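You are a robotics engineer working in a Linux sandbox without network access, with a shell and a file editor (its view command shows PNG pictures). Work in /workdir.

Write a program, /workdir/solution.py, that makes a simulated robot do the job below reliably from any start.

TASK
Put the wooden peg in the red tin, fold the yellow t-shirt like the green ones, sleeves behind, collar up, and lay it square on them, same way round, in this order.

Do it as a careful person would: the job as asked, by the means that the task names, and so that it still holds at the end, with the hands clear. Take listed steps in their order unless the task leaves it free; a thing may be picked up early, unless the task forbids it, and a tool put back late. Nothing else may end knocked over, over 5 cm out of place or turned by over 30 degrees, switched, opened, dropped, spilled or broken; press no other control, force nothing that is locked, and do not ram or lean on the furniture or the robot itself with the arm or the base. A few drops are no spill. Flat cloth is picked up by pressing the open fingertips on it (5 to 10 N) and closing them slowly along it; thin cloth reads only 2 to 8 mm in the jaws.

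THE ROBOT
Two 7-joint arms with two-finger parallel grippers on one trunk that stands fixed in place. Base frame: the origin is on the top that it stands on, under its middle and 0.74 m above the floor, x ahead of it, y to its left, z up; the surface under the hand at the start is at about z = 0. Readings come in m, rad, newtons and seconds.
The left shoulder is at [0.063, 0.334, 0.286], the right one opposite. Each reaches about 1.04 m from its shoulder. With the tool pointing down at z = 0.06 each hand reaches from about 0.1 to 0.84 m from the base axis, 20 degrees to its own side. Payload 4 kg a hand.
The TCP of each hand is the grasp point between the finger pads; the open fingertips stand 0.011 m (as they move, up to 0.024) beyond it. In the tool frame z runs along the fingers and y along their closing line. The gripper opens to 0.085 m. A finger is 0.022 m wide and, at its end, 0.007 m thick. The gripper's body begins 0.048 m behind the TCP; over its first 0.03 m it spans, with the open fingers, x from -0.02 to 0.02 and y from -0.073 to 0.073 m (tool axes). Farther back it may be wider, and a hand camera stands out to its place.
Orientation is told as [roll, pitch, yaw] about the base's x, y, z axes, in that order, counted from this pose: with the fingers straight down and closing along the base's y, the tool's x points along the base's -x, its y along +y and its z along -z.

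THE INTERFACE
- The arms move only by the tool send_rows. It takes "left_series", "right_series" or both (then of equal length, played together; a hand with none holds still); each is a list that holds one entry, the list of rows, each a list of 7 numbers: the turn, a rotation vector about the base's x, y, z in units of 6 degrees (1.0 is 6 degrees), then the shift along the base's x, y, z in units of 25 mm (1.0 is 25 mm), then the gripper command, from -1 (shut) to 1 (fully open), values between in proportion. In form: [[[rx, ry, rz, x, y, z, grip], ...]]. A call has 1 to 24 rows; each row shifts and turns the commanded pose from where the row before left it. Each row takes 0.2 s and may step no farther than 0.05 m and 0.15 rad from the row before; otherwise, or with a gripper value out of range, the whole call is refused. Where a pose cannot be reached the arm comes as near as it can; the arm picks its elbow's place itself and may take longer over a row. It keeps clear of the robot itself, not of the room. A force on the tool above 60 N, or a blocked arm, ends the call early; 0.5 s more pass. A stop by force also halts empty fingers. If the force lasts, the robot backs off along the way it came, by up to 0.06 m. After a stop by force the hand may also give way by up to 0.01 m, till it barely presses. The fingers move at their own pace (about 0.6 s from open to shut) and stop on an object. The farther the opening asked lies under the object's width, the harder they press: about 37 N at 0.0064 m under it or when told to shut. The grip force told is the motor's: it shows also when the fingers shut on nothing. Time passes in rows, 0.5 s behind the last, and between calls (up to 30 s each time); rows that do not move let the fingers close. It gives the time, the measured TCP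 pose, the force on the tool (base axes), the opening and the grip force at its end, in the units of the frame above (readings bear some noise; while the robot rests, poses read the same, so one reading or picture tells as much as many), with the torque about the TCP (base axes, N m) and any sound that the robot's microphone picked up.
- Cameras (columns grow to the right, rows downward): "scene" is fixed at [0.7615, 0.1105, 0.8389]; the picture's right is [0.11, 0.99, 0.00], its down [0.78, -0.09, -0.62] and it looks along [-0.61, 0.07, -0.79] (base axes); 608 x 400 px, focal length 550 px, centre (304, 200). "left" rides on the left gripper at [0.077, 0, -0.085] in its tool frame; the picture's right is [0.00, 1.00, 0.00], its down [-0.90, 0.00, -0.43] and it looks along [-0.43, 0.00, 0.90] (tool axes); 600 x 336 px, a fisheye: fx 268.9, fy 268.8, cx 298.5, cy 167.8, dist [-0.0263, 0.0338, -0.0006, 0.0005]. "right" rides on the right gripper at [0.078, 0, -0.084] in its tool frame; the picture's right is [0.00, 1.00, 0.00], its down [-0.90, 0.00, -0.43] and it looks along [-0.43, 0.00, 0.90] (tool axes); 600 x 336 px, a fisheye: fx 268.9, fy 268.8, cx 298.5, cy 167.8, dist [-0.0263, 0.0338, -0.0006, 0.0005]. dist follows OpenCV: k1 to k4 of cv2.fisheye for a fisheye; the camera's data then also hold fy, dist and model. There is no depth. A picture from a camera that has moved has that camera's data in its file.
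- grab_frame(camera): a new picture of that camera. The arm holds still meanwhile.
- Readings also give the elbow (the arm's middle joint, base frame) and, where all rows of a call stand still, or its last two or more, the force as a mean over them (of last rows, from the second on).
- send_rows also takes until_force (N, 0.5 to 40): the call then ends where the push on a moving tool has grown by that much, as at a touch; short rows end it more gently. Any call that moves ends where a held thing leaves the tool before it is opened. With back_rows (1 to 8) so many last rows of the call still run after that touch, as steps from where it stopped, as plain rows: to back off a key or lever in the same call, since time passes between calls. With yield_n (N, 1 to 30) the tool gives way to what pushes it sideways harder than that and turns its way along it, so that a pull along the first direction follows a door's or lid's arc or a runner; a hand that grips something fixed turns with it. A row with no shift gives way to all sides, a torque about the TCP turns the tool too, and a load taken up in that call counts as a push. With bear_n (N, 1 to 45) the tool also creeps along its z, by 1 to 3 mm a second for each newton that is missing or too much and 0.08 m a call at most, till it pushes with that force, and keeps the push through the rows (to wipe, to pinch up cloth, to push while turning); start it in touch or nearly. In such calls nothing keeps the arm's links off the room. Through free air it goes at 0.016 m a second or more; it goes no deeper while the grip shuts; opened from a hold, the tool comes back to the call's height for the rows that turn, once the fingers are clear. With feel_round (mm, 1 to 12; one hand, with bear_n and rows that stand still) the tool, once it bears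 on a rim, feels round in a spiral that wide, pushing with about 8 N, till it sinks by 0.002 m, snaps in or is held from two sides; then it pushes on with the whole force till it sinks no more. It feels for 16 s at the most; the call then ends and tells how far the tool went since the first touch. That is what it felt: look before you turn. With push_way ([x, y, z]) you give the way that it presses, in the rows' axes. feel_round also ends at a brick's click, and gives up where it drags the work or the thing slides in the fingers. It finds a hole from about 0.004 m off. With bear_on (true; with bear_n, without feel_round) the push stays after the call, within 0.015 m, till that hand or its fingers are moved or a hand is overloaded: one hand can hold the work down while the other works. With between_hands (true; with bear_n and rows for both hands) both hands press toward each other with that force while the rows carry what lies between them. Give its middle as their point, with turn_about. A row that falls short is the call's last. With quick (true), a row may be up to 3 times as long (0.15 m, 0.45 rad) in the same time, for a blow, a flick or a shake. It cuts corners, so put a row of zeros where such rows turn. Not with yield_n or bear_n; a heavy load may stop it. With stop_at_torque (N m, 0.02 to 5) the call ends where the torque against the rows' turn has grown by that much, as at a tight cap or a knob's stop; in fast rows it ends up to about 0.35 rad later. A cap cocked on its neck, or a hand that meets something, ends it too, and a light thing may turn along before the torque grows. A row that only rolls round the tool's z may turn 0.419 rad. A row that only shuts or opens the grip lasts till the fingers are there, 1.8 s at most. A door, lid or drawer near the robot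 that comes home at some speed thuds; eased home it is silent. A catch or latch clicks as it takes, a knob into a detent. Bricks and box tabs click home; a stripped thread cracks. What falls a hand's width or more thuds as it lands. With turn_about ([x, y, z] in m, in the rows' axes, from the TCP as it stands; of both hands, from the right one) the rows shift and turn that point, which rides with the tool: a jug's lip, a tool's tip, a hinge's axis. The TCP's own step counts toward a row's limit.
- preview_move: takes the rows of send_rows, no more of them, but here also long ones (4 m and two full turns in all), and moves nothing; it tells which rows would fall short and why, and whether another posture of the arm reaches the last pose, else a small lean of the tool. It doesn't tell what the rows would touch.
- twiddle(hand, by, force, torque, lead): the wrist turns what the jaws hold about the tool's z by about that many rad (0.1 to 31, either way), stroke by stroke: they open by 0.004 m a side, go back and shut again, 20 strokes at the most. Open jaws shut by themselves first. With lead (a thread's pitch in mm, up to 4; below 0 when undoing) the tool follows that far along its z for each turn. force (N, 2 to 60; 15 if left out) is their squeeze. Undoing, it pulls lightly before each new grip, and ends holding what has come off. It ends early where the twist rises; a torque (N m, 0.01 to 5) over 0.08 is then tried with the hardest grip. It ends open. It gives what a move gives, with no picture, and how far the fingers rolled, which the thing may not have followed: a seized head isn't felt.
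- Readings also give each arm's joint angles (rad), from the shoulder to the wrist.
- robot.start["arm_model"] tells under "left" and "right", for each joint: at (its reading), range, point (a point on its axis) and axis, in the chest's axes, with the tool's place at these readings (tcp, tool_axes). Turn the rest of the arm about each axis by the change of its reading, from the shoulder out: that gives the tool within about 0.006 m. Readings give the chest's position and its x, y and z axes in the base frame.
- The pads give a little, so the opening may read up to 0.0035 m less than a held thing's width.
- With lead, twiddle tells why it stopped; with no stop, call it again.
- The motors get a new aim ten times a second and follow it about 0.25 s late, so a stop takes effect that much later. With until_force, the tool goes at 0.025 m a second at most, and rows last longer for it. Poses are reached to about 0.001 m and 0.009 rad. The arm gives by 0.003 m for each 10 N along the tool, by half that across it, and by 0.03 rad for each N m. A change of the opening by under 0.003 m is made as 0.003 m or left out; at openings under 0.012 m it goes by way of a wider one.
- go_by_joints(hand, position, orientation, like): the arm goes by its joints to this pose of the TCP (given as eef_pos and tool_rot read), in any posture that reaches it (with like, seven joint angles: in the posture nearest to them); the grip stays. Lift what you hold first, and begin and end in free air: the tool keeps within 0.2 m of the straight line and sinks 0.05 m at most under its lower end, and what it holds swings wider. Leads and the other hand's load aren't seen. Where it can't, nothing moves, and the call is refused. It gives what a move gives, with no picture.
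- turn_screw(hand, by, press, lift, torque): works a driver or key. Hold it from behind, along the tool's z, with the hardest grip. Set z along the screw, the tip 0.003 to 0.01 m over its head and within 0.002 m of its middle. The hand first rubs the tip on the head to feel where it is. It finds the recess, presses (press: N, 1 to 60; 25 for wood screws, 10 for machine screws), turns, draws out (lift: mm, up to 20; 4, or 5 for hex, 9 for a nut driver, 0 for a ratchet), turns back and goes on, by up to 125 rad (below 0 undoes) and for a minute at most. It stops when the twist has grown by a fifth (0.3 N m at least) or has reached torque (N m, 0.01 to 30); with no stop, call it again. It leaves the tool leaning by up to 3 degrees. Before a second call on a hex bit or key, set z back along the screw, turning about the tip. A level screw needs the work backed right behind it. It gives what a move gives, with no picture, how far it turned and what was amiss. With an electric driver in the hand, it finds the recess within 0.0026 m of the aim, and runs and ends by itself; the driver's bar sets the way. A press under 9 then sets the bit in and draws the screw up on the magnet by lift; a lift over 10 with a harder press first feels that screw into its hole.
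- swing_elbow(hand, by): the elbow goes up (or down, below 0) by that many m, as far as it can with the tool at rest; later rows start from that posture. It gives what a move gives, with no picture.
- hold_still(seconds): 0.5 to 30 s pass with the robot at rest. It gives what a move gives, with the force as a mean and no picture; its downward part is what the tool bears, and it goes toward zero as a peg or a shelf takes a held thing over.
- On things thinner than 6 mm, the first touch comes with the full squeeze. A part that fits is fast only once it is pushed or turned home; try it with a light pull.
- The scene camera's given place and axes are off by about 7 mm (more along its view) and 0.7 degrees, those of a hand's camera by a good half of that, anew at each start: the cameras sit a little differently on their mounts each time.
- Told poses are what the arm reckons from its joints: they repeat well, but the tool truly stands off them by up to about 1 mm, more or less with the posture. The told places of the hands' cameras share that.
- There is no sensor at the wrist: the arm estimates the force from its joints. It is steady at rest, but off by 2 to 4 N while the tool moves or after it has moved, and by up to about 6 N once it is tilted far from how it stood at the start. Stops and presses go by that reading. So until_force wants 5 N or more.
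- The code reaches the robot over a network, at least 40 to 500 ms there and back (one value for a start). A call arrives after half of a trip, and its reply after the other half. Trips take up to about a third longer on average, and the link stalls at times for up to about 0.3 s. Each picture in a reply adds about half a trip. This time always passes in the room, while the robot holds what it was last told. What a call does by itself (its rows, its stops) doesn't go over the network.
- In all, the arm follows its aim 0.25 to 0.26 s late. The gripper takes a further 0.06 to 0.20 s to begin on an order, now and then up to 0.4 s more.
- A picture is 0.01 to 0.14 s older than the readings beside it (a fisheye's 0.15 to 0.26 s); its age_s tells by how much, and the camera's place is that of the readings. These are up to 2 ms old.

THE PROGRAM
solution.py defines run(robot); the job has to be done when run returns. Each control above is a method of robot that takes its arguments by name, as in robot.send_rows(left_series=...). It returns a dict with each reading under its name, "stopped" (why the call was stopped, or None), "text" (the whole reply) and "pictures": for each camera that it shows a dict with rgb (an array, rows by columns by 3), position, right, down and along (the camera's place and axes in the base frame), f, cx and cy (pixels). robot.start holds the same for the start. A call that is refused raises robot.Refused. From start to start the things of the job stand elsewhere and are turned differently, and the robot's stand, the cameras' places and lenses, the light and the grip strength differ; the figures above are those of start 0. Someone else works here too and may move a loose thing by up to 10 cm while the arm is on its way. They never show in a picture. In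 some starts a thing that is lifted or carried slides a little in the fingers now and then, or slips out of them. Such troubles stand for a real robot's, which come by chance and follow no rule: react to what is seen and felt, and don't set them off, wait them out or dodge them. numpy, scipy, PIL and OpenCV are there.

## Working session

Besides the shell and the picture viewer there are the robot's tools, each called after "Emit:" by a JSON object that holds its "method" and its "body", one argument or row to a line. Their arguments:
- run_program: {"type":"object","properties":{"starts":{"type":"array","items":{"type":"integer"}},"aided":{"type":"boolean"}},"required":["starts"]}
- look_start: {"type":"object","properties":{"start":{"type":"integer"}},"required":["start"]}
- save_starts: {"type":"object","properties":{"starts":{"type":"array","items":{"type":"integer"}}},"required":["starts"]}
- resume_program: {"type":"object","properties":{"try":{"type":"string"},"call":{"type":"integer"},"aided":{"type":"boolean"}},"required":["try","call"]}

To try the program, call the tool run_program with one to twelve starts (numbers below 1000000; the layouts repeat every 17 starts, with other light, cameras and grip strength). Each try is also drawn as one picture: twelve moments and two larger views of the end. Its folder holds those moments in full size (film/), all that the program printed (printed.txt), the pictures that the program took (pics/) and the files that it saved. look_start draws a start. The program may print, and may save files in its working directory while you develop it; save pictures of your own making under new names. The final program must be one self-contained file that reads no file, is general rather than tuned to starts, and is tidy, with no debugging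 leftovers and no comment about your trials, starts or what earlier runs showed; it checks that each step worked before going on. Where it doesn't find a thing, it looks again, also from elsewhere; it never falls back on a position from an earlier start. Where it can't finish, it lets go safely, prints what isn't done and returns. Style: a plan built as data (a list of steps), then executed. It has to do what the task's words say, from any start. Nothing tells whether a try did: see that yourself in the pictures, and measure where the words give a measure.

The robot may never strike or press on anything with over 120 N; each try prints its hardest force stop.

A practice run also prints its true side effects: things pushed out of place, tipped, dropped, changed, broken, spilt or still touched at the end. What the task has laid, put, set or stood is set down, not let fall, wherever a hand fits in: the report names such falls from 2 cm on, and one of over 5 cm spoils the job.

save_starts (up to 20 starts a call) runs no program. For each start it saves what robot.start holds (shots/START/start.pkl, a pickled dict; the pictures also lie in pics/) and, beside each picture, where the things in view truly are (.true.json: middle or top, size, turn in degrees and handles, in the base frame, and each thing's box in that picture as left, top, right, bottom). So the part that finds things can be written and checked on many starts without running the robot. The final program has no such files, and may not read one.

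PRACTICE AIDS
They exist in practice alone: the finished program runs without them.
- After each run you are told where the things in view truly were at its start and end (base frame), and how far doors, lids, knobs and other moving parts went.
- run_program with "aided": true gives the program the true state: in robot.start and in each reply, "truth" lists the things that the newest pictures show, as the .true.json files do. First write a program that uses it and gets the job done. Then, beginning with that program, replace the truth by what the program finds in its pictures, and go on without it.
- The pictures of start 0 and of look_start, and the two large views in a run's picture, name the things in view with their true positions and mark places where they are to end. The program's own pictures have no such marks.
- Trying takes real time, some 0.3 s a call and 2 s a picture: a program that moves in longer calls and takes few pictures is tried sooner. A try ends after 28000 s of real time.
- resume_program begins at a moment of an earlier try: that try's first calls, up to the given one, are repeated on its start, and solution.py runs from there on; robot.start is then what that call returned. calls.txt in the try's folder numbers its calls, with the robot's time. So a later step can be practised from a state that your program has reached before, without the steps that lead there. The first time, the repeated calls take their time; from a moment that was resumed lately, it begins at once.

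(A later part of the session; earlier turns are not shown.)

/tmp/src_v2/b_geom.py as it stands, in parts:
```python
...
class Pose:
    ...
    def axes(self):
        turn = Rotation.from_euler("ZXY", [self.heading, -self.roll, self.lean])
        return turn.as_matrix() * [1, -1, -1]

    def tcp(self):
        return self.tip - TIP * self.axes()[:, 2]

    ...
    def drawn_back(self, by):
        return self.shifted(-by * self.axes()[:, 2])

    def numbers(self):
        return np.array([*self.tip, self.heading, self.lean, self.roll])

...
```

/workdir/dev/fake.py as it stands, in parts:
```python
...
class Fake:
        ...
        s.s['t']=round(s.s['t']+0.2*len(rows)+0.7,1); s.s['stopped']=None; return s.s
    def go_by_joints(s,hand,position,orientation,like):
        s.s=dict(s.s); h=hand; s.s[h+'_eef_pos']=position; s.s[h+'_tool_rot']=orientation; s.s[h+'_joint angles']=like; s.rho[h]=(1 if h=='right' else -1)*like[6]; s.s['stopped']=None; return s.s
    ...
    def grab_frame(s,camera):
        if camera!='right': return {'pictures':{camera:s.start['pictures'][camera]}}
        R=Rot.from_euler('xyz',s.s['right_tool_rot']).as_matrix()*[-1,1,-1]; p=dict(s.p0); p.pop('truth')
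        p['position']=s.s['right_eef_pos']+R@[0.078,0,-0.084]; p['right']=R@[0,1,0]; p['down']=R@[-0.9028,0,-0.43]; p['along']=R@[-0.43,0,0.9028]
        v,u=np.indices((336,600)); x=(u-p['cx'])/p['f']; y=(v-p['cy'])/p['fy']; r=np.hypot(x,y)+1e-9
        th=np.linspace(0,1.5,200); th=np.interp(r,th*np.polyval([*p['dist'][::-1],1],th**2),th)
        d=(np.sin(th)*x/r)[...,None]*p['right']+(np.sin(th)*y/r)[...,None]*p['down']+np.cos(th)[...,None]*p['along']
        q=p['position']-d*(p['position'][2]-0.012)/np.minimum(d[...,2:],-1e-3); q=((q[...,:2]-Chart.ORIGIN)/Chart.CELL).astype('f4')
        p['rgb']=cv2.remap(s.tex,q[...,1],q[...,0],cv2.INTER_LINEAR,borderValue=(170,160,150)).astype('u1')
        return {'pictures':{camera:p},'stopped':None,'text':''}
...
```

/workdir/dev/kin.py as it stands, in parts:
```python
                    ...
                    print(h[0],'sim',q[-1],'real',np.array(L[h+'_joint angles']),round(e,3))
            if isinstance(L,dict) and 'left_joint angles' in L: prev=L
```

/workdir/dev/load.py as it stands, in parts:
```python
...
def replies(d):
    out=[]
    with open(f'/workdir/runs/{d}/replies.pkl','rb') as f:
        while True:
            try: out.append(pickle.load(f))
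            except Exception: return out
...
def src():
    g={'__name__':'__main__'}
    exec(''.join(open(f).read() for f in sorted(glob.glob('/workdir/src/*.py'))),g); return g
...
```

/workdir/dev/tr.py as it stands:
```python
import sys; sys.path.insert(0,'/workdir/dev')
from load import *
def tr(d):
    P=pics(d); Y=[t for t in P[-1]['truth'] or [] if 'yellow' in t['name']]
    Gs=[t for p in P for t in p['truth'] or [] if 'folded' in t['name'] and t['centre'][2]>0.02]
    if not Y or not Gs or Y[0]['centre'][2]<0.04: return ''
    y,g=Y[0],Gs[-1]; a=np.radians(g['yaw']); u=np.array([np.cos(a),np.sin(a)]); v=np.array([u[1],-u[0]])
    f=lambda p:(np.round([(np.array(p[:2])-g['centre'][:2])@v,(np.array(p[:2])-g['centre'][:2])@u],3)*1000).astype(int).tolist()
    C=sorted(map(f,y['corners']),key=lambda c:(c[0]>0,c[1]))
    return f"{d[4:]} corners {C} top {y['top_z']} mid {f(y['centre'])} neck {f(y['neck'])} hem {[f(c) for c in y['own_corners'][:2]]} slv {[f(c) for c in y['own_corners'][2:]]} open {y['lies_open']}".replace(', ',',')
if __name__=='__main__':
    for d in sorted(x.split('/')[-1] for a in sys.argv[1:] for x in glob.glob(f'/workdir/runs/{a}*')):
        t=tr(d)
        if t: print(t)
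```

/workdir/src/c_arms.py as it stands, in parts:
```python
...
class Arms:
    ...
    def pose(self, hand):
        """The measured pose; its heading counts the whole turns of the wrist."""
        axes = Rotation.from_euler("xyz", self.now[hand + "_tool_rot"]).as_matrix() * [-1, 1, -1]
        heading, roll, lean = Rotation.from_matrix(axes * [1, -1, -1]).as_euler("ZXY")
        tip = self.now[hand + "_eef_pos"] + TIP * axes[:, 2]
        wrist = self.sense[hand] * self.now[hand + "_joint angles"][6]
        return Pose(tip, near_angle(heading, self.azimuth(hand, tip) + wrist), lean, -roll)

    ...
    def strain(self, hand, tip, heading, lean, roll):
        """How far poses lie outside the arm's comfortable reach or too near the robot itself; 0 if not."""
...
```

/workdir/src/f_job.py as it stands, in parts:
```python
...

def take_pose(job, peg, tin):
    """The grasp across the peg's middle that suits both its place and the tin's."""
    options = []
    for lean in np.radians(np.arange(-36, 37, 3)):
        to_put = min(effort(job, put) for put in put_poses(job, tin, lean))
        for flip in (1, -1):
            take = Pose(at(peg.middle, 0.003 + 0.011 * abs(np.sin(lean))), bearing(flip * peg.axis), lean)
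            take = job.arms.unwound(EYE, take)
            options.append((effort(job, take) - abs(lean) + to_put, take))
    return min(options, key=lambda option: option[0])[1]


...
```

Emit:
{"method": "run_program", "body": {
  "starts": [104,105,106,107,108,109,110,111,112,113,114,115],
  "aided": true
}}

```text
start 104: the program ran to its end; ended at 296 s after 117 calls; force stops 0; side effects: none; picture: runs/014_start104/film.png
truly, at the start (base frame, m): wooden peg middle [0.279, 0.239, 0.008], turned 105.0 degrees; tin top [0.363, 0.405, 0.004], turned 50.0 degrees; yellow gardening t-shirt middle [0.204, -0.094, 0.011], its own corners (two of the hem, then the upper outer ends) [[0.468, -0.081, 0.004], [0.192, 0.133, 0.002], [0.138, 0.01, 0.001], [0.185, -0.262, 0.019]], the middle of its top edge [0.045, -0.162, 0.002], 62% lying open; leaflet middle [0.609, 0.65, 0.133], turned 45.0 degrees; folded green t-shirt middle [0.537, 0.174, 0.031], turned 46.0 degrees; red tin middle [0.363, 0.405, 0.02], turned 50.0 degrees; folded green t-shirt middle [0.536, 0.169, 0.01], turned 44.0 degrees; case roof middle [0.707, 0.439, 0.045], turned 45.0 degrees
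truly, at the end (base frame, m): wooden peg middle [0.365, 0.412, 0.012], turned 139.0 degrees; tin top [0.362, 0.404, 0.004], turned 50.0 degrees; yellow gardening t-shirt middle [0.544, 0.169, 0.057], its own corners (two of the hem, then the upper outer ends) [[0.437, 0.212, 0.048], [0.507, 0.268, 0.056], [0.495, 0.214, 0.072], [0.527, 0.213, 0.046]], the middle of its top edge [0.46, 0.253, 0.043], 27% lying open; folded green t-shirt middle [0.537, 0.174, 0.031], turned 46.0 degrees; folded green t-shirt middle [0.536, 0.169, 0.01], turned 44.0 degrees
Done: the peg is in the tin and the t-shirt lies folded on the pile.

start 105: the program ran to its end; ended at 291 s after 120 calls; force stops 0; side effects: none; picture: runs/014_start105/film.png
truly, at the start (base frame, m): wooden peg middle [0.239, 0.291, 0.008], turned -147.0 degrees; tin top [0.329, 0.404, 0.004], turned 41.0 degrees; yellow gardening t-shirt middle [0.221, -0.095, 0.011], its own corners (two of the hem, then the upper outer ends) [[0.483, -0.058, 0.004], [0.19, 0.131, 0.002], [0.147, 0.004, 0.001], [0.218, -0.264, 0.019]], the middle of its top edge [0.07, -0.177, 0.002], 62% lying open; folded green t-shirt middle [0.496, 0.148, 0.031], turned 47.0 degrees; folded green t-shirt middle [0.495, 0.143, 0.01], turned 44.0 degrees; red tin middle [0.329, 0.404, 0.02], turned 41.0 degrees; leaflet middle [0.609, 0.65, 0.133], turned 45.0 degrees; case roof middle [0.707, 0.439, 0.045], turned 45.0 degrees
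truly, at the end (base frame, m): wooden peg middle [0.331, 0.409, 0.012], turned -49.0 degrees; tin top [0.329, 0.404, 0.004], turned 41.0 degrees; yellow gardening t-shirt middle [0.5, 0.142, 0.056], its own corners (two of the hem, then the upper outer ends) [[0.401, 0.183, 0.049], [0.454, 0.259, 0.046], [0.454, 0.161, 0.06], [0.468, 0.155, 0.056]], the middle of its top edge [0.414, 0.221, 0.043], 27% lying open; folded green t-shirt middle [0.496, 0.148, 0.031], turned 47.0 degrees; folded green t-shirt middle [0.495, 0.143, 0.01], turned 44.0 degrees
Done: the peg is in the tin and the t-shirt lies folded on the pile.

start 106: the program ran to its end; ended at 285 s after 117 calls; force stops 0; side effects: none; picture: runs/014_start106/film.png
truly, at the start (base frame, m): wooden peg middle [0.222, 0.266, 0.008], turned 131.0 degrees; tin top [0.354, 0.384, 0.004], turned 64.0 degrees; yellow gardening t-shirt middle [0.188, -0.077, 0.011], its own corners (two of the hem, then the upper outer ends) [[0.448, -0.026, 0.004], [0.145, 0.147, 0.002], [0.109, 0.018, 0.001], [0.194, -0.245, 0.019]], the middle of its top edge [0.041, -0.166, 0.002], 62% lying open; folded green t-shirt middle [0.524, 0.17, 0.031], turned 45.0 degrees; folded green t-shirt middle [0.524, 0.166, 0.01], turned 42.0 degrees; red tin middle [0.354, 0.384, 0.02], turned 64.0 degrees; leaflet middle [0.609, 0.65, 0.133], turned 45.0 degrees; case roof middle [0.707, 0.438, 0.045], turned 45.0 degrees
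truly, at the end (base frame, m): wooden peg middle [0.359, 0.392, 0.012], turned 155.0 degrees; tin top [0.354, 0.384, 0.004], turned 64.0 degrees; yellow gardening t-shirt middle [0.534, 0.16, 0.056], its own corners (two of the hem, then the upper outer ends) [[0.419, 0.203, 0.047], [0.478, 0.257, 0.049], [0.488, 0.174, 0.07], [0.524, 0.195, 0.054]], the middle of its top edge [0.448, 0.248, 0.043], 27% lying open; folded green t-shirt middle [0.524, 0.17, 0.031], turned 45.0 degrees; folded green t-shirt middle [0.524, 0.166, 0.01], turned 42.0 degrees; red tin middle [0.354, 0.384, 0.02], turned 64.0 degrees
Done: the peg is in the tin and the t-shirt lies folded on the pile.

start 107: the program ran to its end; ended at 308 s after 113 calls; force stops 0; side effects: none; picture: runs/014_start107/film.png
truly, at the start (base frame, m): wooden peg middle [0.308, 0.214, 0.008], turned 62.0 degrees; tin top [0.392, 0.355, 0.004], turned 37.0 degrees; yellow gardening t-shirt middle [0.236, -0.095, 0.011], its own corners (two of the hem, then the upper outer ends) [[0.496, -0.046, 0.004], [0.194, 0.129, 0.002], [0.158, 0.0, 0.001], [0.241, -0.264, 0.019]], the middle of its top edge [0.089, -0.184, 0.002], 62% lying open; red tin middle [0.392, 0.355, 0.02], turned 37.0 degrees; leaflet middle [0.609, 0.65, 0.133], turned 45.0 degrees; case roof middle [0.707, 0.439, 0.045], turned 45.0 degrees; folded green t-shirt middle [0.525, 0.164, 0.031], turned 47.0 degrees; folded green t-shirt middle [0.524, 0.159, 0.01], turned 45.0 degrees; pothos cutting middle [0.781, 0.308, 0.052], turned 45.0 degrees
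truly, at the end (base frame, m): wooden peg middle [0.395, 0.358, 0.012], turned 126.0 degrees; tin top [0.392, 0.355, 0.004], turned 37.0 degrees; yellow gardening t-shirt middle [0.537, 0.158, 0.056], its own corners (two of the hem, then the upper outer ends) [[0.43, 0.197, 0.049], [0.496, 0.273, 0.05], [0.489, 0.191, 0.072], [0.495, 0.196, 0.047]], the middle of its top edge [0.463, 0.248, 0.043], 27% lying open; folded green t-shirt middle [0.525, 0.164, 0.031], turned 47.0 degrees; folded green t-shirt middle [0.524, 0.159, 0.01], turned 45.0 degrees; red tin middle [0.392, 0.355, 0.02], turned 37.0 degrees
Done: the peg is in the tin and the t-shirt lies folded on the pile.

start 108: the program ran to its end; ended at 280 s after 109 calls; force stops 0; side effects: none; picture: runs/014_start108/film.png
truly, at the start (base frame, m): wooden peg middle [0.161, 0.187, 0.008], turned -120.0 degrees; tin top [0.005, 0.218, 0.004], turned 87.0 degrees; yellow gardening t-shirt middle [0.311, -0.14, 0.011], its own corners (two of the hem, then the upper outer ends) [[0.476, 0.067, 0.004], [0.133, 0.002, 0.002], [0.19, -0.12, 0.001], [0.426, -0.264, 0.019]], the middle of its top edge [0.258, -0.304, 0.002], 62% lying open; pothos cutting middle [0.435, 0.57, 0.052], turned 90.0 degrees; folded green t-shirt middle [0.351, 0.319, 0.031], turned 89.0 degrees; folded green t-shirt middle [0.353, 0.317, 0.01], turned 87.0 degrees; case roof middle [0.29, 0.61, 0.045], turned 90.0 degrees; mint cutting middle [0.435, 0.68, 0.056], turned 90.0 degrees
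truly, at the end (base frame, m): wooden peg middle [0.003, 0.227, 0.012], turned -3.0 degrees; tin top [0.005, 0.218, 0.004], turned 87.0 degrees; yellow gardening t-shirt middle [0.368, 0.326, 0.055], its own corners (two of the hem, then the upper outer ends) [[0.262, 0.265, 0.046], [0.265, 0.39, 0.05], [0.307, 0.309, 0.061], [0.335, 0.35, 0.046]], the middle of its top edge [0.251, 0.332, 0.043], 27% lying open; folded green t-shirt middle [0.351, 0.319, 0.031], turned 89.0 degrees; folded green t-shirt middle [0.353, 0.317, 0.01], turned 87.0 degrees
Done: the peg is in the tin and the t-shirt lies folded on the pile.

start 109: the program ran to its end; ended at 317 s after 138 calls; force stops 0; side effects: none; picture: runs/014_start109/film.png
truly, at the start (base frame, m): wooden peg middle [0.247, 0.271, 0.008], turned 140.0 degrees; tin top [0.365, 0.349, 0.004], turned 48.0 degrees; yellow gardening t-shirt middle [0.194, -0.088, 0.011], its own corners (two of the hem, then the upper outer ends) [[0.459, -0.072, 0.004], [0.181, 0.14, 0.002], [0.129, 0.016, 0.001], [0.178, -0.256, 0.019]], the middle of its top edge [0.037, -0.157, 0.002], 62% lying open; red tin middle [0.365, 0.349, 0.02], turned 48.0 degrees; leaflet middle [0.644, 0.615, 0.133], turned 45.0 degrees; case roof middle [0.742, 0.403, 0.045], turned 45.0 degrees; folded green t-shirt middle [0.569, 0.145, 0.031], turned 47.0 degrees; folded green t-shirt middle [0.568, 0.14, 0.01], turned 44.0 degrees
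truly, at the end (base frame, m): wooden peg middle [0.364, 0.351, 0.012], turned 138.0 degrees; tin top [0.365, 0.349, 0.004], turned 48.0 degrees; yellow gardening t-shirt middle [0.581, 0.139, 0.057], its own corners (two of the hem, then the upper outer ends) [[0.47, 0.175, 0.054], [0.561, 0.285, 0.047], [0.548, 0.16, 0.068], [0.539, 0.167, 0.055]], the middle of its top edge [0.513, 0.231, 0.045], 27% lying open; folded green t-shirt middle [0.569, 0.145, 0.031], turned 47.0 degrees; folded green t-shirt middle [0.568, 0.14, 0.01], turned 44.0 degrees; red tin middle [0.365, 0.349, 0.02], turned 48.0 degrees
Trying to put the peg in the tin: the peg is not in the fingers.
Done: the peg is in the tin and the t-shirt lies folded on the pile.

start 110: the program ran to its end; ended at 280 s after 117 calls; force stops 0; side effects: none; picture: runs/014_start110/film.png
truly, at the start (base frame, m): wooden peg middle [0.173, 0.259, 0.008], turned 149.0 degrees; tin top [0.372, 0.391, 0.004], turned 63.0 degrees; yellow gardening t-shirt middle [0.195, -0.076, 0.011], its own corners (two of the hem, then the upper outer ends) [[0.449, -0.001, 0.004], [0.13, 0.142, 0.002], [0.107, 0.01, 0.001], [0.217, -0.244, 0.019]], the middle of its top edge [0.057, -0.18, 0.002], 62% lying open; red tin middle [0.372, 0.391, 0.02], turned 63.0 degrees; leaflet middle [0.609, 0.65, 0.133], turned 45.0 degrees; case roof middle [0.707, 0.439, 0.045], turned 45.0 degrees; folded green t-shirt middle [0.548, 0.187, 0.031], turned 46.0 degrees; folded green t-shirt middle [0.548, 0.182, 0.01], turned 44.0 degrees; pothos cutting middle [0.781, 0.308, 0.052], turned 45.0 degrees
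truly, at the end (base frame, m): wooden peg middle [0.371, 0.402, 0.012], turned 153.0 degrees; tin top [0.372, 0.392, 0.004], turned 63.0 degrees; yellow gardening t-shirt middle [0.556, 0.18, 0.057], its own corners (two of the hem, then the upper outer ends) [[0.463, 0.219, 0.057], [0.505, 0.273, 0.057], [0.502, 0.215, 0.064], [0.54, 0.217, 0.047]], the middle of its top edge [0.469, 0.263, 0.043], 28% lying open; folded green t-shirt middle [0.548, 0.187, 0.031], turned 46.0 degrees; folded green t-shirt middle [0.548, 0.182, 0.01], turned 44.0 degrees; red tin middle [0.372, 0.392, 0.02], turned 63.0 degrees
Done: the peg is in the tin and the t-shirt lies folded on the pile.

start 111: the program ran to its end; ended at 286 s after 117 calls; force stops 0; side effects: none; picture: runs/014_start111/film.png
truly, at the start (base frame, m): wooden peg middle [0.234, 0.288, 0.008], turned 171.0 degrees; tin top [0.371, 0.335, 0.004], turned 47.0 degrees; yellow gardening t-shirt middle [0.191, -0.09, 0.011], its own corners (two of the hem, then the upper outer ends) [[0.455, -0.071, 0.004], [0.175, 0.137, 0.002], [0.124, 0.013, 0.001], [0.176, -0.258, 0.019]], the middle of its top edge [0.034, -0.161, 0.002], 62% lying open; red tin middle [0.371, 0.335, 0.02], turned 47.0 degrees; folded green t-shirt middle [0.553, 0.199, 0.031], turned 48.0 degrees; folded green t-shirt middle [0.552, 0.194, 0.01], turned 45.0 degrees; leaflet middle [0.609, 0.65, 0.133], turned 45.0 degrees; case roof middle [0.707, 0.439, 0.045], turned 45.0 degrees
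truly, at the end (base frame, m): wooden peg middle [0.373, 0.336, 0.012], turned 137.0 degrees; tin top [0.371, 0.335, 0.004], turned 47.0 degrees; yellow gardening t-shirt middle [0.564, 0.194, 0.056], its own corners (two of the hem, then the upper outer ends) [[0.464, 0.24, 0.047], [0.512, 0.288, 0.053], [0.521, 0.212, 0.061], [0.525, 0.225, 0.047]], the middle of its top edge [0.482, 0.275, 0.043], 27% lying open; folded green t-shirt middle [0.553, 0.199, 0.031], turned 48.0 degrees; folded green t-shirt middle [0.552, 0.194, 0.01], turned 45.0 degrees; red tin middle [0.371, 0.335, 0.02], turned 47.0 degrees; pothos cutting middle [0.781, 0.308, 0.052], turned 45.0 degrees
Done: the peg is in the tin and the t-shirt lies folded on the pile.

start 112: the program ran to its end; ended at 310 s after 125 calls; force stops 0; side effects: none; picture: runs/014_start112/film.png
truly, at the start (base frame, m): wooden peg middle [0.262, 0.241, 0.008], turned -86.0 degrees; tin top [0.404, 0.341, 0.004], turned 39.0 degrees; yellow gardening t-shirt middle [0.192, -0.092, 0.011], its own corners (two of the hem, then the upper outer ends) [[0.446, -0.018, 0.004], [0.129, 0.127, 0.002], [0.105, -0.005, 0.001], [0.213, -0.259, 0.019]], the middle of its top edge [0.054, -0.194, 0.002], 62% lying open; red tin middle [0.404, 0.341, 0.02], turned 39.0 degrees; folded green t-shirt middle [0.573, 0.142, 0.031], turned 46.0 degrees; folded green t-shirt middle [0.572, 0.138, 0.01], turned 43.0 degrees; case roof middle [0.742, 0.403, 0.045], turned 45.0 degrees; leaflet middle [0.644, 0.615, 0.133], turned 45.0 degrees
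truly, at the end (base frame, m): wooden peg middle [0.406, 0.344, 0.012], turned -50.0 degrees; tin top [0.403, 0.34, 0.004], turned 39.0 degrees; yellow gardening t-shirt middle [0.578, 0.134, 0.056], its own corners (two of the hem, then the upper outer ends) [[0.479, 0.178, 0.046], [0.548, 0.23, 0.064], [0.537, 0.161, 0.068], [0.551, 0.155, 0.054]], the middle of its top edge [0.497, 0.215, 0.043], 27% lying open; folded green t-shirt middle [0.573, 0.142, 0.031], turned 46.0 degrees; folded green t-shirt middle [0.572, 0.138, 0.01], turned 43.0 degrees; red tin middle [0.403, 0.34, 0.02], turned 39.0 degrees
Trying to fold its other side behind: the t-shirt no longer lies where it was seen.
Done: the peg is in the tin and the t-shirt lies folded on the pile.

start 113: the program ran to its end; ended at 275 s after 114 calls; force stops 0; side effects: none; picture: runs/014_start113/film.png
truly, at the start (base frame, m): wooden peg middle [0.251, 0.223, 0.008], turned -113.0 degrees; tin top [0.381, 0.392, 0.004], turned 6.0 degrees; yellow gardening t-shirt middle [0.211, -0.104, 0.011], its own corners (two of the hem, then the upper outer ends) [[0.472, -0.063, 0.004], [0.176, 0.121, 0.002], [0.135, -0.006, 0.001], [0.21, -0.273, 0.019]], the middle of its top edge [0.06, -0.188, 0.002], 62% lying open; folded green t-shirt middle [0.534, 0.174, 0.031], turned 44.0 degrees; red tin middle [0.381, 0.392, 0.02], turned 6.0 degrees; folded green t-shirt middle [0.535, 0.17, 0.01], turned 42.0 degrees; leaflet middle [0.609, 0.65, 0.133], turned 45.0 degrees; case roof middle [0.707, 0.439, 0.045], turned 45.0 degrees
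truly, at the end (base frame, m): wooden peg middle [0.383, 0.396, 0.012], turned -84.0 degrees; tin top [0.378, 0.392, 0.004], turned 6.0 degrees; yellow gardening t-shirt middle [0.544, 0.173, 0.057], its own corners (two of the hem, then the upper outer ends) [[0.439, 0.215, 0.049], [0.512, 0.275, 0.054], [0.487, 0.193, 0.07], [0.507, 0.208, 0.046]], the middle of its top edge [0.467, 0.263, 0.043], 28% lying open; folded green t-shirt middle [0.534, 0.174, 0.031], turned 44.0 degrees; folded green t-shirt middle [0.535, 0.17, 0.01], turned 42.0 degrees; red tin middle [0.378, 0.392, 0.02], turned 6.0 degrees
Done: the peg is in the tin and the t-shirt lies folded on the pile.

start 114: the program ran to its end; ended at 281 s after 116 calls; force stops 0; side effects: none; picture: runs/014_start114/film.png
truly, at the start (base frame, m): wooden peg middle [0.248, 0.255, 0.008], turned -51.0 degrees; tin top [0.405, 0.381, 0.004], turned 39.0 degrees; yellow gardening t-shirt middle [0.19, -0.06, 0.011], its own corners (two of the hem, then the upper outer ends) [[0.443, 0.017, 0.004], [0.124, 0.158, 0.002], [0.102, 0.026, 0.001], [0.213, -0.227, 0.019]], the middle of its top edge [0.053, -0.164, 0.002], 62% lying open; red tin middle [0.405, 0.381, 0.02], turned 39.0 degrees; leaflet middle [0.609, 0.65, 0.133], turned 45.0 degrees; folded green t-shirt middle [0.534, 0.173, 0.031], turned 45.0 degrees; case roof middle [0.707, 0.439, 0.045], turned 45.0 degrees; folded green t-shirt middle [0.534, 0.169, 0.01], turned 43.0 degrees; pothos cutting middle [0.781, 0.308, 0.052], turned 45.0 degrees
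truly, at the end (base frame, m): wooden peg middle [0.408, 0.385, 0.012], turned -52.0 degrees; tin top [0.401, 0.377, 0.004], turned 38.0 degrees; yellow gardening t-shirt middle [0.548, 0.174, 0.056], its own corners (two of the hem, then the upper outer ends) [[0.446, 0.211, 0.048], [0.512, 0.283, 0.05], [0.492, 0.209, 0.064], [0.526, 0.2, 0.051]], the middle of its top edge [0.475, 0.267, 0.043], 28% lying open; folded green t-shirt middle [0.534, 0.173, 0.031], turned 45.0 degrees; folded green t-shirt middle [0.534, 0.169, 0.01], turned 43.0 degrees; red tin middle [0.401, 0.377, 0.02], turned 38.0 degrees
Done: the peg is in the tin and the t-shirt lies folded on the pile.

start 115: the program ran to its end; ended at 192 s after 124 calls; force stops 0; side effects: none; picture: runs/014_start115/film.png
truly, at the start (base frame, m): wooden peg middle [0.166, 0.266, 0.008], turned 91.0 degrees; tin top [0.34, 0.381, 0.004], turned 38.0 degrees; yellow gardening t-shirt middle [0.198, -0.066, 0.011], its own corners (two of the hem, then the upper outer ends) [[0.457, -0.012, 0.004], [0.152, 0.157, 0.002], [0.118, 0.027, 0.001], [0.206, -0.235, 0.019]], the middle of its top edge [0.052, -0.158, 0.002], 62% lying open; leaflet middle [0.609, 0.65, 0.133], turned 45.0 degrees; folded green t-shirt middle [0.519, 0.151, 0.031], turned 46.0 degrees; red tin middle [0.34, 0.381, 0.02], turned 38.0 degrees; case roof middle [0.707, 0.439, 0.045], turned 45.0 degrees; folded green t-shirt middle [0.519, 0.146, 0.01], turned 43.0 degrees
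truly, at the end (base frame, m): wooden peg middle [0.177, 0.33, 0.008], turned 91.0 degrees; tin top [0.34, 0.381, 0.004], turned 38.0 degrees; yellow gardening t-shirt middle [0.198, -0.066, 0.011], its own corners (two of the hem, then the upper outer ends) [[0.457, -0.012, 0.004], [0.152, 0.157, 0.002], [0.118, 0.027, 0.001], [0.206, -0.235, 0.019]], the middle of its top edge [0.052, -0.158, 0.002], 62% lying open; red tin middle [0.34, 0.381, 0.02], turned 38.0 degrees
Trying to put the peg in the tin: the peg is not in the fingers.
Trying to put the peg in the tin: a move ended early: a hand fell short of its goal.
Trying to put the peg in the tin: a move ended early: a hand fell short of its goal.
Trying to put the peg in the tin: a move ended early: a hand fell short of its goal.
Trying to put the peg in the tin: a move ended early: a hand fell short of its goal.
Trying to put the peg in the tin: a move ended early: a hand fell short of its goal.
Trying to put the peg in the tin: a move ended early: a hand fell short of its goal.
Trying to put the peg in the tin: a move ended early: a hand fell short of its goal.
Not done: put the peg in the tin; lay the t-shirt out with one side behind; fold its other side behind; fold it in half and lay it on the pile.
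```

```bash
cd /workdir && python3 dev/res.py 014 2>&1 | cut -c1-150; python3 dev/tr.py 014 | cut -c1-190
```

```text
104: 1 0 0 [-0.116  0.124 -0.111  0.108] [[110,98],[110,105],[107,107],[97,99],[93,101]]
105: 1 0.25 0 [-0.119  0.122 -0.11   0.108] [[108,106],[108,107],[106,102],[100,100],[96,99]]
106: 0 0 0 [-0.116  0.13  -0.11   0.102] [[107,100],[109,100],[104,101],[97,101],[95,101]]
107: 1 0 1 [-0.112  0.128 -0.103  0.113] [[93,111],[102,112],[99,110],[97,104],[99,96]]
108: 1 0 0 [-0.108  0.13  -0.101  0.114] [[95,111],[100,112],[99,108],[94,103],[93,99]]
109: 1 0.25 0 [-0.109  0.125 -0.102  0.118] [[91,117],[96,115],[94,110],[95,104],[99,97]]
110: 0 0 0 [-0.119  0.128 -0.106  0.106] [[102,105],[106,103],[103,102],[99,98],[97,93]]
111: 1 0 1 [-0.116  0.126 -0.101  0.112] [[97,111],[100,111],[99,109],[97,102],[98,94]]
112: 1 0 0 [-0.115  0.125 -0.108  0.105] [[105,101],[105,103],[103,104],[101,100],[96,96]]
113: 1 0.25 0 [-0.117  0.125 -0.102  0.117] [[101,113],[101,116],[100,116],[96,106],[97,102]]
114: 0 0 0 [-0.113  0.126 -0.098  0.122] [[95,121],[98,120],[96,119],[95,114],[97,102]]
start104 corners [[-99,-105],[-102,96],[117,-90],[113,101]] top 0.085 mid [9,1] neck [-110,3] hem [[-98,-42],[-87,47]] slv [[-58,0],[-34,21]] open 0.27
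start105 corners [[-101,-105],[-104,106],[115,-100],[110,97]] top 0.082 mid [7,-2] neck [-110,-3] hem [[-93,-39],[-106,53]] slv [[-40,-19],[-25,-14]] open 0.27
start106 corners [[-91,-109],[-101,104],[119,-95],[120,101]] top 0.079 mid [14,0] neck [-109,1] hem [[-98,-51],[-94,29]] slv [[-28,-23],[-18,18]] open 0.27
start107 corners [[-94,-92],[-92,118],[110,-102],[124,90]] top 0.081 mid [13,4] neck [-103,19] hem [[-92,-41],[-96,60]] slv [[-45,-5],[-44,3]] open 0.27
start108 corners [[-89,-101],[-96,113],[120,-92],[127,96]] top 0.077 mid [17,7] neck [-100,11] hem [[-88,-56],[-87,69]] slv [[-44,-11],[-17,31]] open 0.27
start109 corners [[-104,-85],[-95,118],[113,-99],[114,96]] top 0.083 mid [13,4] neck [-100,25] hem [[-93,-46],[-101,97]] slv [[-26,-3],[-37,-4]] open 0.27
start110 corners [[-100,-101],[-104,106],[121,-95],[117,99]] top 0.084 mid [11,1] neck [-110,0] hem [[-83,-36],[-91,32]] slv [[-53,-12],[-27,16]] open 0.28
start111 corners [[-100,-93],[-95,116],[113,-100],[120,89]] top 0.081 mid [12,4] neck [-104,9] hem [[-94,-29],[-90,39]] slv [[-32,-12],[-38,1]] open 0.27
start112 corners [[-92,-109],[-101,101],[114,-95],[106,99]] top 0.084 mid [9,-2] neck [-105,0] hem [[-93,-39],[-79,46]] slv [[-39,-11],[-25,-6]] open 0.27
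start113 corners [[-99,-99],[-99,115],[111,-96],[114,104]] top 0.081 mid [8,6] neck [-111,14] hem [[-95,-40],[-88,54]] slv [[-46,-21],[-43,4]] open 0.28
start114 corners [[-97,-93],[-99,124],[115,-95],[118,100]] top 0.079 mid [9,11] neck [-108,25] hem [[-89,-35],[-93,62]] slv [[-55,-4],[-25,13]] open 0.28
```

```bash
cd /workdir && sed -n 18,62p runs/014_start115/log.txt | sed 's/real=[0-9]*//; s/, /,/g; s/g=[0-9.]* //g' | cut -c1-210
```

```text
16 GBJ swing<travel<look t=56.4   r [0.313,0.322,0.242] like [1.2,0.9,0.0,0.7,0.0,1.5,0.0] got [1.2,0.9,0.1,0.7,-0.1,1.4,0.0] w 0.0853
17 grab_frame {'camera': 'right'} picture<look<locate
18 travel<look<locate t=58.2   | r [0.296,0.278,0.323] w=0.0853 Fz=-3.3 j=[1.2,0.7,0.1,0.8,-0.1,1.5,0.0]
19 GBJ swing<travel<look t=60.5   r [0.154,0.205,0.324] like [1.4,0.4,0.0,1.3,0.0,1.4,-0.0] got [1.5,0.4,0.1,1.3,-0.1,1.2,0.0] w 0.0853
20 GBJ swing<travel<look t=62.2   r [0.154,0.205,0.242] like [1.4,0.5,0.0,1.5,0.0,1.2,-0.0] got [1.5,0.5,0.2,1.5,-0.1,1.0,0.1] w 0.0853
21 grab_frame {'camera': 'right'} picture<look<locate
   >> tin [0.3396 0.381  0.04  ] 2.2390849420666297 0.1447660554346783 0.09015469341711303 peg [0.165 0.264 0.012] 1.5707963267948966 0.10599999999999998
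22 travel<take_peg<put_peg_in_tin t=64.5   | r [0.165,0.261,0.099] w=0.0853 Fz=-1.7 j=[1.4,0.8,0.1,1.4,-0.1,0.8,0.3]
23 grab_frame {'camera': 'right'} picture<take_peg<put_peg_in_tin
24 take_peg<put_peg_in_tin<perform t=66.5   | r [0.164,0.26,0.079] w=0.05 Fz=-2.9 j=[1.4,0.8,0.1,1.4,-0.1,0.8,0.3]
25 take_peg<put_peg_in_tin<perform t=69.3   | r [0.165,0.26,0.028] w=0.05 Fz=-2.2 j=[1.4,0.9,0.1,1.5,-0.2,0.7,0.3]
26 jaws<take_peg<put_peg_in_tin t=70.7   | r [0.165,0.261,0.028] w=0.0 Fz=-1.4 j=[1.4,0.9,0.1,1.5,-0.2,0.6,0.3]
27 take_peg<put_peg_in_tin<perform t=72.0   | r [0.165,0.26,0.079] w=0.0 Fz=-1.2 j=[1.4,0.8,0.1,1.4,-0.1,0.8,0.3]
   >> TROUBLE put the peg in the tin the peg is not in the fingers
28 jaws<let_go<free_hands t=73.4   | r [0.165,0.26,0.079] w=0.03 Fz=-1.1 j=[1.4,0.8,0.1,1.4,-0.1,0.8,0.3]
29 back_off<let_go<free_hands t=75.4   | r [0.165,0.256,0.249] w=0.03 Fz=-1.6 j=[1.4,0.6,0.1,1.2,-0.1,1.2,0.3]
30 jaws<let_go<free_hands t=76.9   | r [0.165,0.256,0.249] w=0.0853 Fz=-1.6 j=[1.4,0.6,0.1,1.2,-0.1,1.2,0.3]
31 GBJ swing<travel<look t=79.2   r [0.3,0.278,0.324] like [1.2,0.7,0.0,0.8,0.0,1.7,0.0] got [1.2,0.7,0.1,0.8,-0.1,1.5,0.1] w 0.0853
32 GBJ swing<travel<look t=80.9   r [0.318,0.326,0.242] like [1.2,0.9,0.0,0.7,0.0,1.6,0.0] got [1.1,0.9,-0.2,0.7,0.2,1.4,-0.1] w 0.0853
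33 grab_frame {'camera': 'right'} picture<look<locate
34 travel<look<locate t=83.6   | r [0.3,0.278,0.323] w=0.0853 Fz=-1.7 j=[1.1,0.7,-0.2,0.8,0.2,1.5,-0.1]
35 GBJ swing<travel<look t=85.9   r [0.154,0.205,0.323] like [1.4,0.4,0.0,1.3,0.0,1.4,0.0] got [1.5,0.4,0.1,1.3,-0.1,1.2,0.1] w 0.0853
36 GBJ swing<travel<look t=88.3   r [0.155,0.205,0.242] like [1.4,0.5,0.0,1.5,0.0,1.2,0.0] got [1.5,0.5,0.1,1.5,-0.1,1.0,0.1] w 0.0853
37 grab_frame {'camera': 'right'} picture<look<locate
38 go_by_joints ['swing','travel','look'] REFUSED it found no way there; nothing moved
39 swing<travel<look t=90.4   | r [0.16,0.255,0.241] w=0.0853 Fz=-4.5 j=[1.4,0.6,0.1,1.3,-0.1,1.0,0.1]
40 travel<look<locate t=91.4   | r [0.16,0.255,0.241] w=0.0853 Fz=-3.9 j=[1.4,0.6,0.1,1.3,-0.1,1.0,0.1]
41 grab_frame {'camera': 'right'} picture<look<locate
   >> tin [0.3391 0.3803 0.04  ] 2.2455376379124234 0.14411805659401156 0.08976963035118002 peg [0.1756 0.329  0.012 ] 1.5971059685091962 0.10827890732667618
42 travel<take_peg<put_peg_in_tin t=93.2   | r [0.16,0.256,0.238] w=0.0853 Fz=-3.4 j=[1.4,0.6,0.1,1.3,-0.1,1.0,0.1]
43 grab_frame {'camera': 'right'} picture<take_peg<put_peg_in_tin
44 take_peg<put_peg_in_tin<perform t=95.3   | r [0.16,0.256,0.238] w=0.0505 Fz=-3.7 j=[1.4,0.6,0.1,1.3,-0.1,1.0,0.1]
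   >> TROUBLE put the peg in the tin a move ended early: a hand fell short of its goal
45 jaws<let_go<free_hands t=96.8   | r [0.16,0.256,0.238] w=0.0853 Fz=-3.7 j=[1.4,0.6,0.1,1.3,-0.1,1.0,0.1]
46 travel<look<locate t=97.8   | r [0.16,0.256,0.238] w=0.0853 Fz=-3.7 j=[1.4,0.6,0.1,1.3,-0.1,1.0,0.1]
47 GBJ swing<travel<look t=100.4   r [0.3,0.278,0.324] like [1.2,0.7,0.0,0.8,0.0,1.7,0.0] got [1.3,0.7,0.2,0.8,-0.1,1.5,0.1] w 0.0853
48 GBJ swing<travel<look t=102.3   r [0.317,0.324,0.242] like [1.2,0.9,0.0,0.7,0.0,1.6,0.0] got [1.1,0.9,-0.2,0.7,0.2,1.4,-0.1] w 0.0853
49 grab_frame {'camera': 'right'} picture<look<locate
50 travel<look<locate t=104.4   | r [0.3,0.278,0.324] w=0.0853 Fz=-1.2 j=[1.1,0.7,-0.2,0.8,0.1,1.5,-0.1]
51 GBJ swing<travel<look t=106.5   r [0.161,0.269,0.324] like [1.4,0.6,0.0,1.0,0.0,1.5,0.0] got [1.4,0.6,0.1,1.0,-0.2,1.4,0.1] w 0.0853
52 go_by_joints ['swing','travel','look'] REFUSED it found no way there; nothing moved
53 swing<travel<look t=107.7   | r [0.161,0.269,0.312] w=0.0853 Fz=-1.4 j=[1.4,0.6,0.1,1.0,-0.2,1.3,0.1]
54 travel<look<locate t=108.7   | r [0.161,0.269,0.313] w=0.0853 Fz=-1.4 j=[1.4,0.6,0.1,1.0,-0.2,1.3,0.1]
55 grab_frame {'camera': 'right'} picture<look<locate
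   >> tin [0.3394 0.3807 0.04  ] 2.245537269018449 0.14443043271404893 0.09008203983353374 peg [0.1756 0.329  0.012 ] 1.5971057568591625 0.10822639832861301
```

View /workdir/view/s.png

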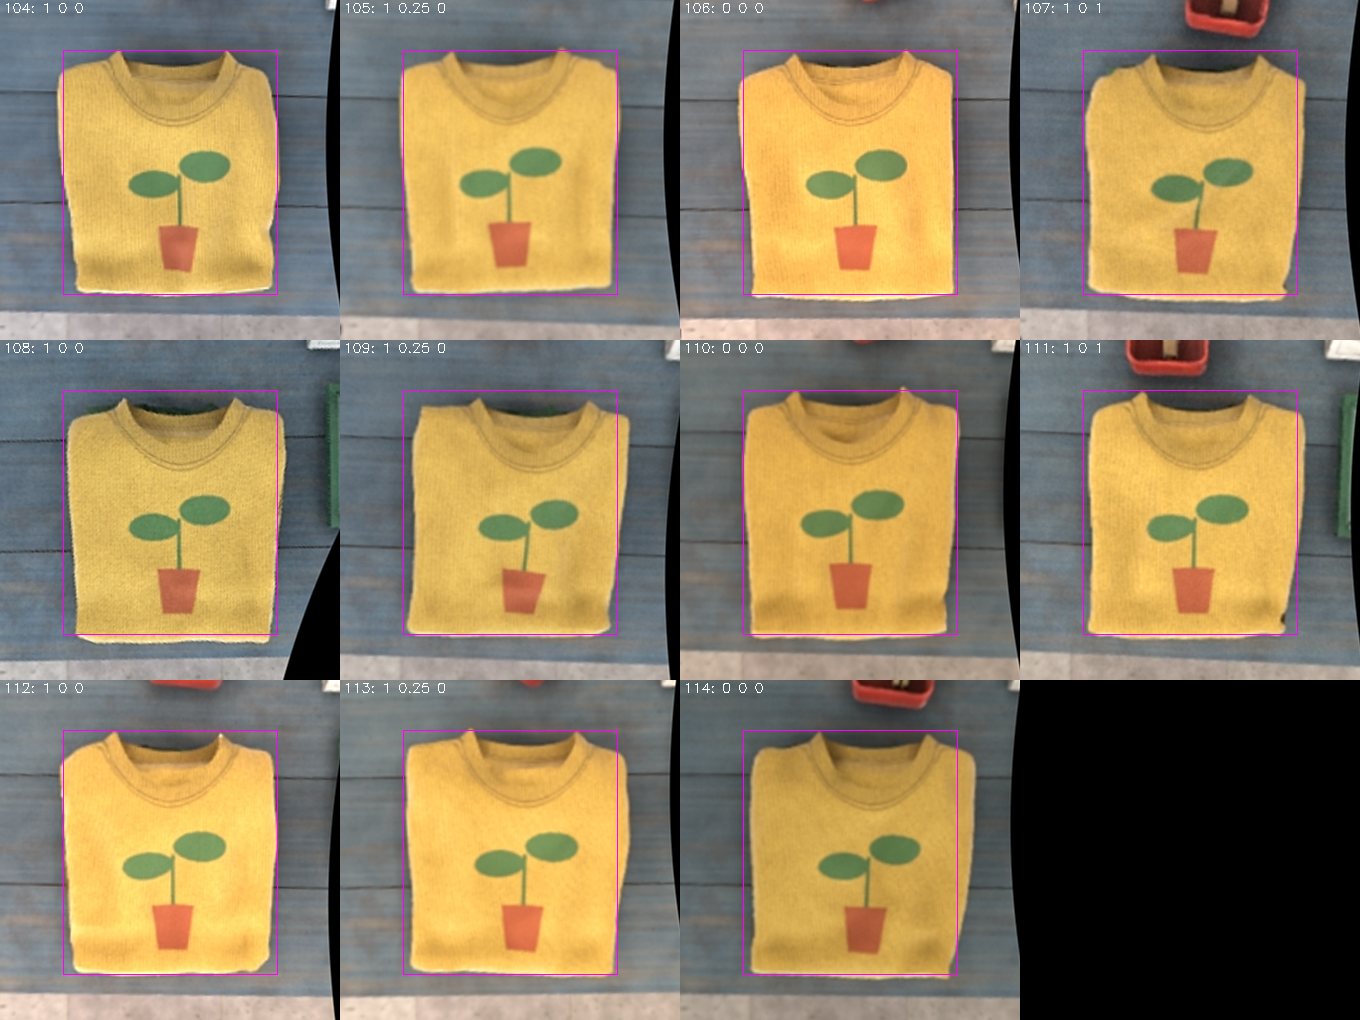

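```bash
cd /workdir && python3 - <<'E'
import sys; sys.path.insert(0,'dev')
from load import *
np.set_printoptions(precision=3,suppress=True,linewidth=200)
G=src(); R=replies('014_start115'); 
class B: start=R[0][2]
A=G['Arms'](B)
for i in list(range(36,45))+list(range(51,62)):
    n,k,L=R[i]
    if not isinstance(L,dict): print(i,n,k['position'],np.round(k['orientation'],2),L); continue
    if n=='grab_frame': continue
    A.now=L; p=A.pose('right')
    print(i,n,p.numbers(),[l[:260] for l in L['text'].split('\n') if 'row' in l or 'stop' in l])
print(R[36][2]['left_joint angles'],R[36][2]['left_elbow'],R[36][2]['left_eef_pos'])
for px,py in((0.1756,0.329),):
    class J: arms=A
    class P: middle=np.array([px,py,0.012]); axis=G['compass'](1.597)
    class T: middle=np.array([0.3391,0.3803,0.04]); axis=G['compass'](2.245)
    t=G['take_pose'](J,P,T); print(t, A.strain('right',t.tip+0.06*G['UP'],t.heading,t.lean,t.roll))
E
ls runs/014_start115/film
```

```text
36 go_by_joints [ 0.155  0.21   0.219  1.402 -0.202 -0.002] []
38 go_by_joints [0.16121780456082654, 0.27309177164298426, 0.24062048518248666] [-0.07  0.24 -1.75] it found no way there; nothing moved
39 send_rows [ 0.16   0.26   0.217  1.404 -0.225 -0.048] ['right hand out of reach, approached as far as the arm can: row 2 (row 2: the arm would meet the other arm; short by 0.019 m and 0.017 rad)']
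40 send_rows [ 0.16   0.26   0.218  1.404 -0.227 -0.048] ['right hand out of reach, approached as far as the arm can: row 1 (row 1: the arm would meet the other arm; short by 0.018 m and 0.035 rad)']
42 send_rows [ 0.16   0.262  0.214  1.404 -0.236 -0.048] ['right hand out of reach, approached as far as the arm can: row 1 (row 1: the arm would meet the other arm; short by 0.035 m and 0.087 rad)']
44 send_rows [ 0.16   0.262  0.214  1.413 -0.236 -0.048] ['right hand out of reach, approached as far as the arm can: row 1 (row 1: the arm would meet the other arm; short by 0.034 m and 0.07 rad)']
51 go_by_joints [ 0.16   0.274  0.3    1.401 -0.191 -0.072] []
52 go_by_joints [0.16128573630060983, 0.2690899315036361, 0.2427685139383865] [-0.07  0.19 -1.75] it found no way there; nothing moved
53 send_rows [ 0.161  0.274  0.289  1.401 -0.191 -0.072] ['right hand out of reach, approached as far as the arm can: row 1 (row 1: the arm would meet the other arm; short by 0.016 m and 0.0 rad)']
54 send_rows [ 0.161  0.274  0.289  1.401 -0.191 -0.072] ['right hand out of reach, approached as far as the arm can: row 1 (row 1: the arm would meet the other arm; short by 0.035 m and 0.0 rad)']
56 send_rows [ 0.161  0.274  0.289  1.401 -0.191 -0.072] ['right hand out of reach, approached as far as the arm can: row 1 (row 1: the arm would meet the other arm; short by 0.036 m and 0.07 rad)']
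58 send_rows [ 0.161  0.274  0.289  1.401 -0.191 -0.072] ['right hand out of reach, approached as far as the arm can: row 1 (row 1: the arm would meet the other arm; short by 0.04 m and 0.07 rad)']
59 send_rows [ 0.161  0.274  0.289  1.401 -0.191 -0.072] []
60 go_by_joints [ 0.302  0.282  0.3    1.206 -0.197 -0.004] []
61 go_by_joints [ 0.32   0.329  0.219  1.205 -0.201  0.002] []
[-0.648, 0.082, 0.086, 0.838, -0.021, 1.625, 0.021] [0.084, 0.3551, 0.705] [0.4084, 0.6291, 0.6399]
Pose(tip=array([0.176, 0.329, 0.008]), heading=1.5970000000000004, lean=np.float64(-0.5235987755982988), roll=0.0) 0.0
00_0s.png
01_23s.png
02_49s.png
03_61s.png
04_72s.png
05_91s.png
06_102s.png
07_122s.png
08_137s.png
09_152s.png
10_182s.png
11_192s.png
```

View /workdir/runs/014_start115/film/05_91s.png

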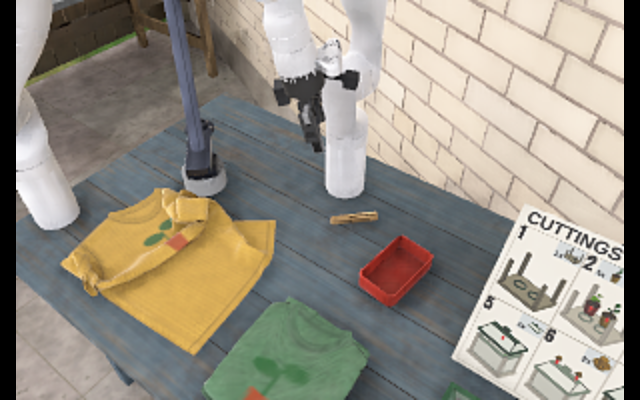

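```bash
cd /workdir && grep -l "meet the other\|meet " runs/*/calls.txt 2>/dev/null | head; python3 - <<'E'
import sys; sys.path.insert(0,'dev')
from load import *
import re,collections
np.set_printoptions(precision=3,suppress=True,linewidth=200)
G=src()
# closest successful approaches of the right hand's parts to the left column, by height; and all shortfalls
rows=[];bad=[]
for d in sorted(glob.glob('runs/0*_start*')):
    d=d.split('/')[-1]
    if int(d[:3])<7: continue
    try: R=replies(d)
    except Exception: continue
    class B: start=R[0][2]
    A=G['Arms'](B)
    for n,k,L in R[1:]:
        if isinstance(L,dict) and 'right_eef_pos' in L and n!='grab_frame':
            A.now=L; p=A.pose('right'); cam=p.tcp()+p.axes()@G['CAMERA']; palm=p.drawn_back(0.12).tip; wr=p.drawn_back(A.hand).tip
            dist=[np.linalg.norm((x-A.shoulder['left'])[:2]) for x in(cam,palm,wr)]
            m=re.findall(r'row \d+: ([^;]*);',L['text'])
            if m: bad.append((d,m[0],k['_stack'][:3],np.round(dist,3),np.round(p.numbers(),2)))
            elif min(dist)<0.165: rows.append((dist[0],cam[2],dist[1],palm[2],dist[2],wr[2],int(d.split('start')[1])))
rows=np.array(rows); 
for c in(0,2,4): print(c); print(rows[np.argsort(rows[:,c])[:7]])
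print(collections.Counter((b[0],b[1],b[2][0]) for b in bad if 'meet' in b[1]))
E
```

```text
0
[[ 0.1    0.428  0.174  0.412  0.248  0.612 66.   ]
 [ 0.1    0.208  0.173  0.187  0.258  0.382 49.   ]
 [ 0.1    0.209  0.173  0.188  0.257  0.384 83.   ]
 [ 0.1    0.135  0.174  0.119  0.249  0.319 66.   ]
 [ 0.1    0.256  0.174  0.239  0.249  0.439 66.   ]
 [ 0.1    0.137  0.173  0.116  0.259  0.312 49.   ]
 [ 0.1    0.257  0.174  0.24   0.249  0.439 66.   ]]
2
[[  0.127   0.423   0.123   0.415   0.164   0.62   57.   ]
 [  0.119   0.413   0.135   0.409   0.172   0.617 115.   ]
 [  0.119   0.421   0.135   0.416   0.172   0.624 115.   ]
 [  0.118   0.421   0.135   0.413   0.179   0.619 115.   ]
 [  0.12    0.422   0.135   0.418   0.172   0.626 115.   ]
 [  0.169   0.184   0.135   0.174   0.168   0.377  74.   ]
 [  0.168   0.243   0.135   0.233   0.169   0.436  74.   ]]
4
[[ 0.132  0.239  0.147  0.243  0.157  0.455 47.   ]
 [ 0.109  0.193  0.138  0.193  0.16   0.404 81.   ]
 [ 0.16   0.2    0.158  0.239  0.16   0.438 40.   ]
 [ 0.106  0.194  0.137  0.194  0.16   0.405 64.   ]
 [ 0.132  0.169  0.148  0.173  0.16   0.385 47.   ]
 [ 0.133  0.119  0.149  0.123  0.16   0.335 47.   ]
 [ 0.106  0.174  0.138  0.173  0.16   0.384 64.   ]]
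Counter({('014_start115', 'the arm would meet the other arm', 'travel'): 15, ('014_start115', 'the arm would meet the other arm', 'swing'): 7, ('014_start115', 'the arm would meet the other arm', 'take_peg'): 7, ('007_start34', "the arm would meet the robot's body", 'carry'): 1, ('007_start36', "the arm would meet the robot's body", 'carry'): 1, ('007_start38', 'the arm would meet the other arm', 'travel'): 1, ('007_start39', 'the arm would meet the other arm', 'travel'): 1, ('007_start40', 'the arm would meet the other arm', 'travel'): 1, ('007_start42', 'the arm would meet the other arm', 'travel'): 1, ('007_start45', "the arm would meet the robot's body", 'carry'): 1, ('008_start48', "the arm would meet the robot's body", 'carry'): 1, ('008_start49', "the arm would meet the robot's body", 'carry'): 1, ('008_start50', "the arm would meet the robot's body", 'carry'): 1, ('008_start57', 'the arm would meet the other arm', 'swing'): 1, ('008_start58', "the arm would meet the robot's body", 'carry'): 1, ('009_start74', 'the arm would meet the other arm', 'travel'): 1, ('010_start91', 'the arm would meet the other arm', 'travel'): 1, ('013_start101', 'the arm would meet the other arm', 'carry'): 1, ('013_start101', 'the arm would meet the other arm', 'back_off'): 1, ('013_start95', 'the arm would meet the other arm', 'carry'): 1, ('014_start108', 'the arm would meet the other arm', 'travel'): 1})
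```

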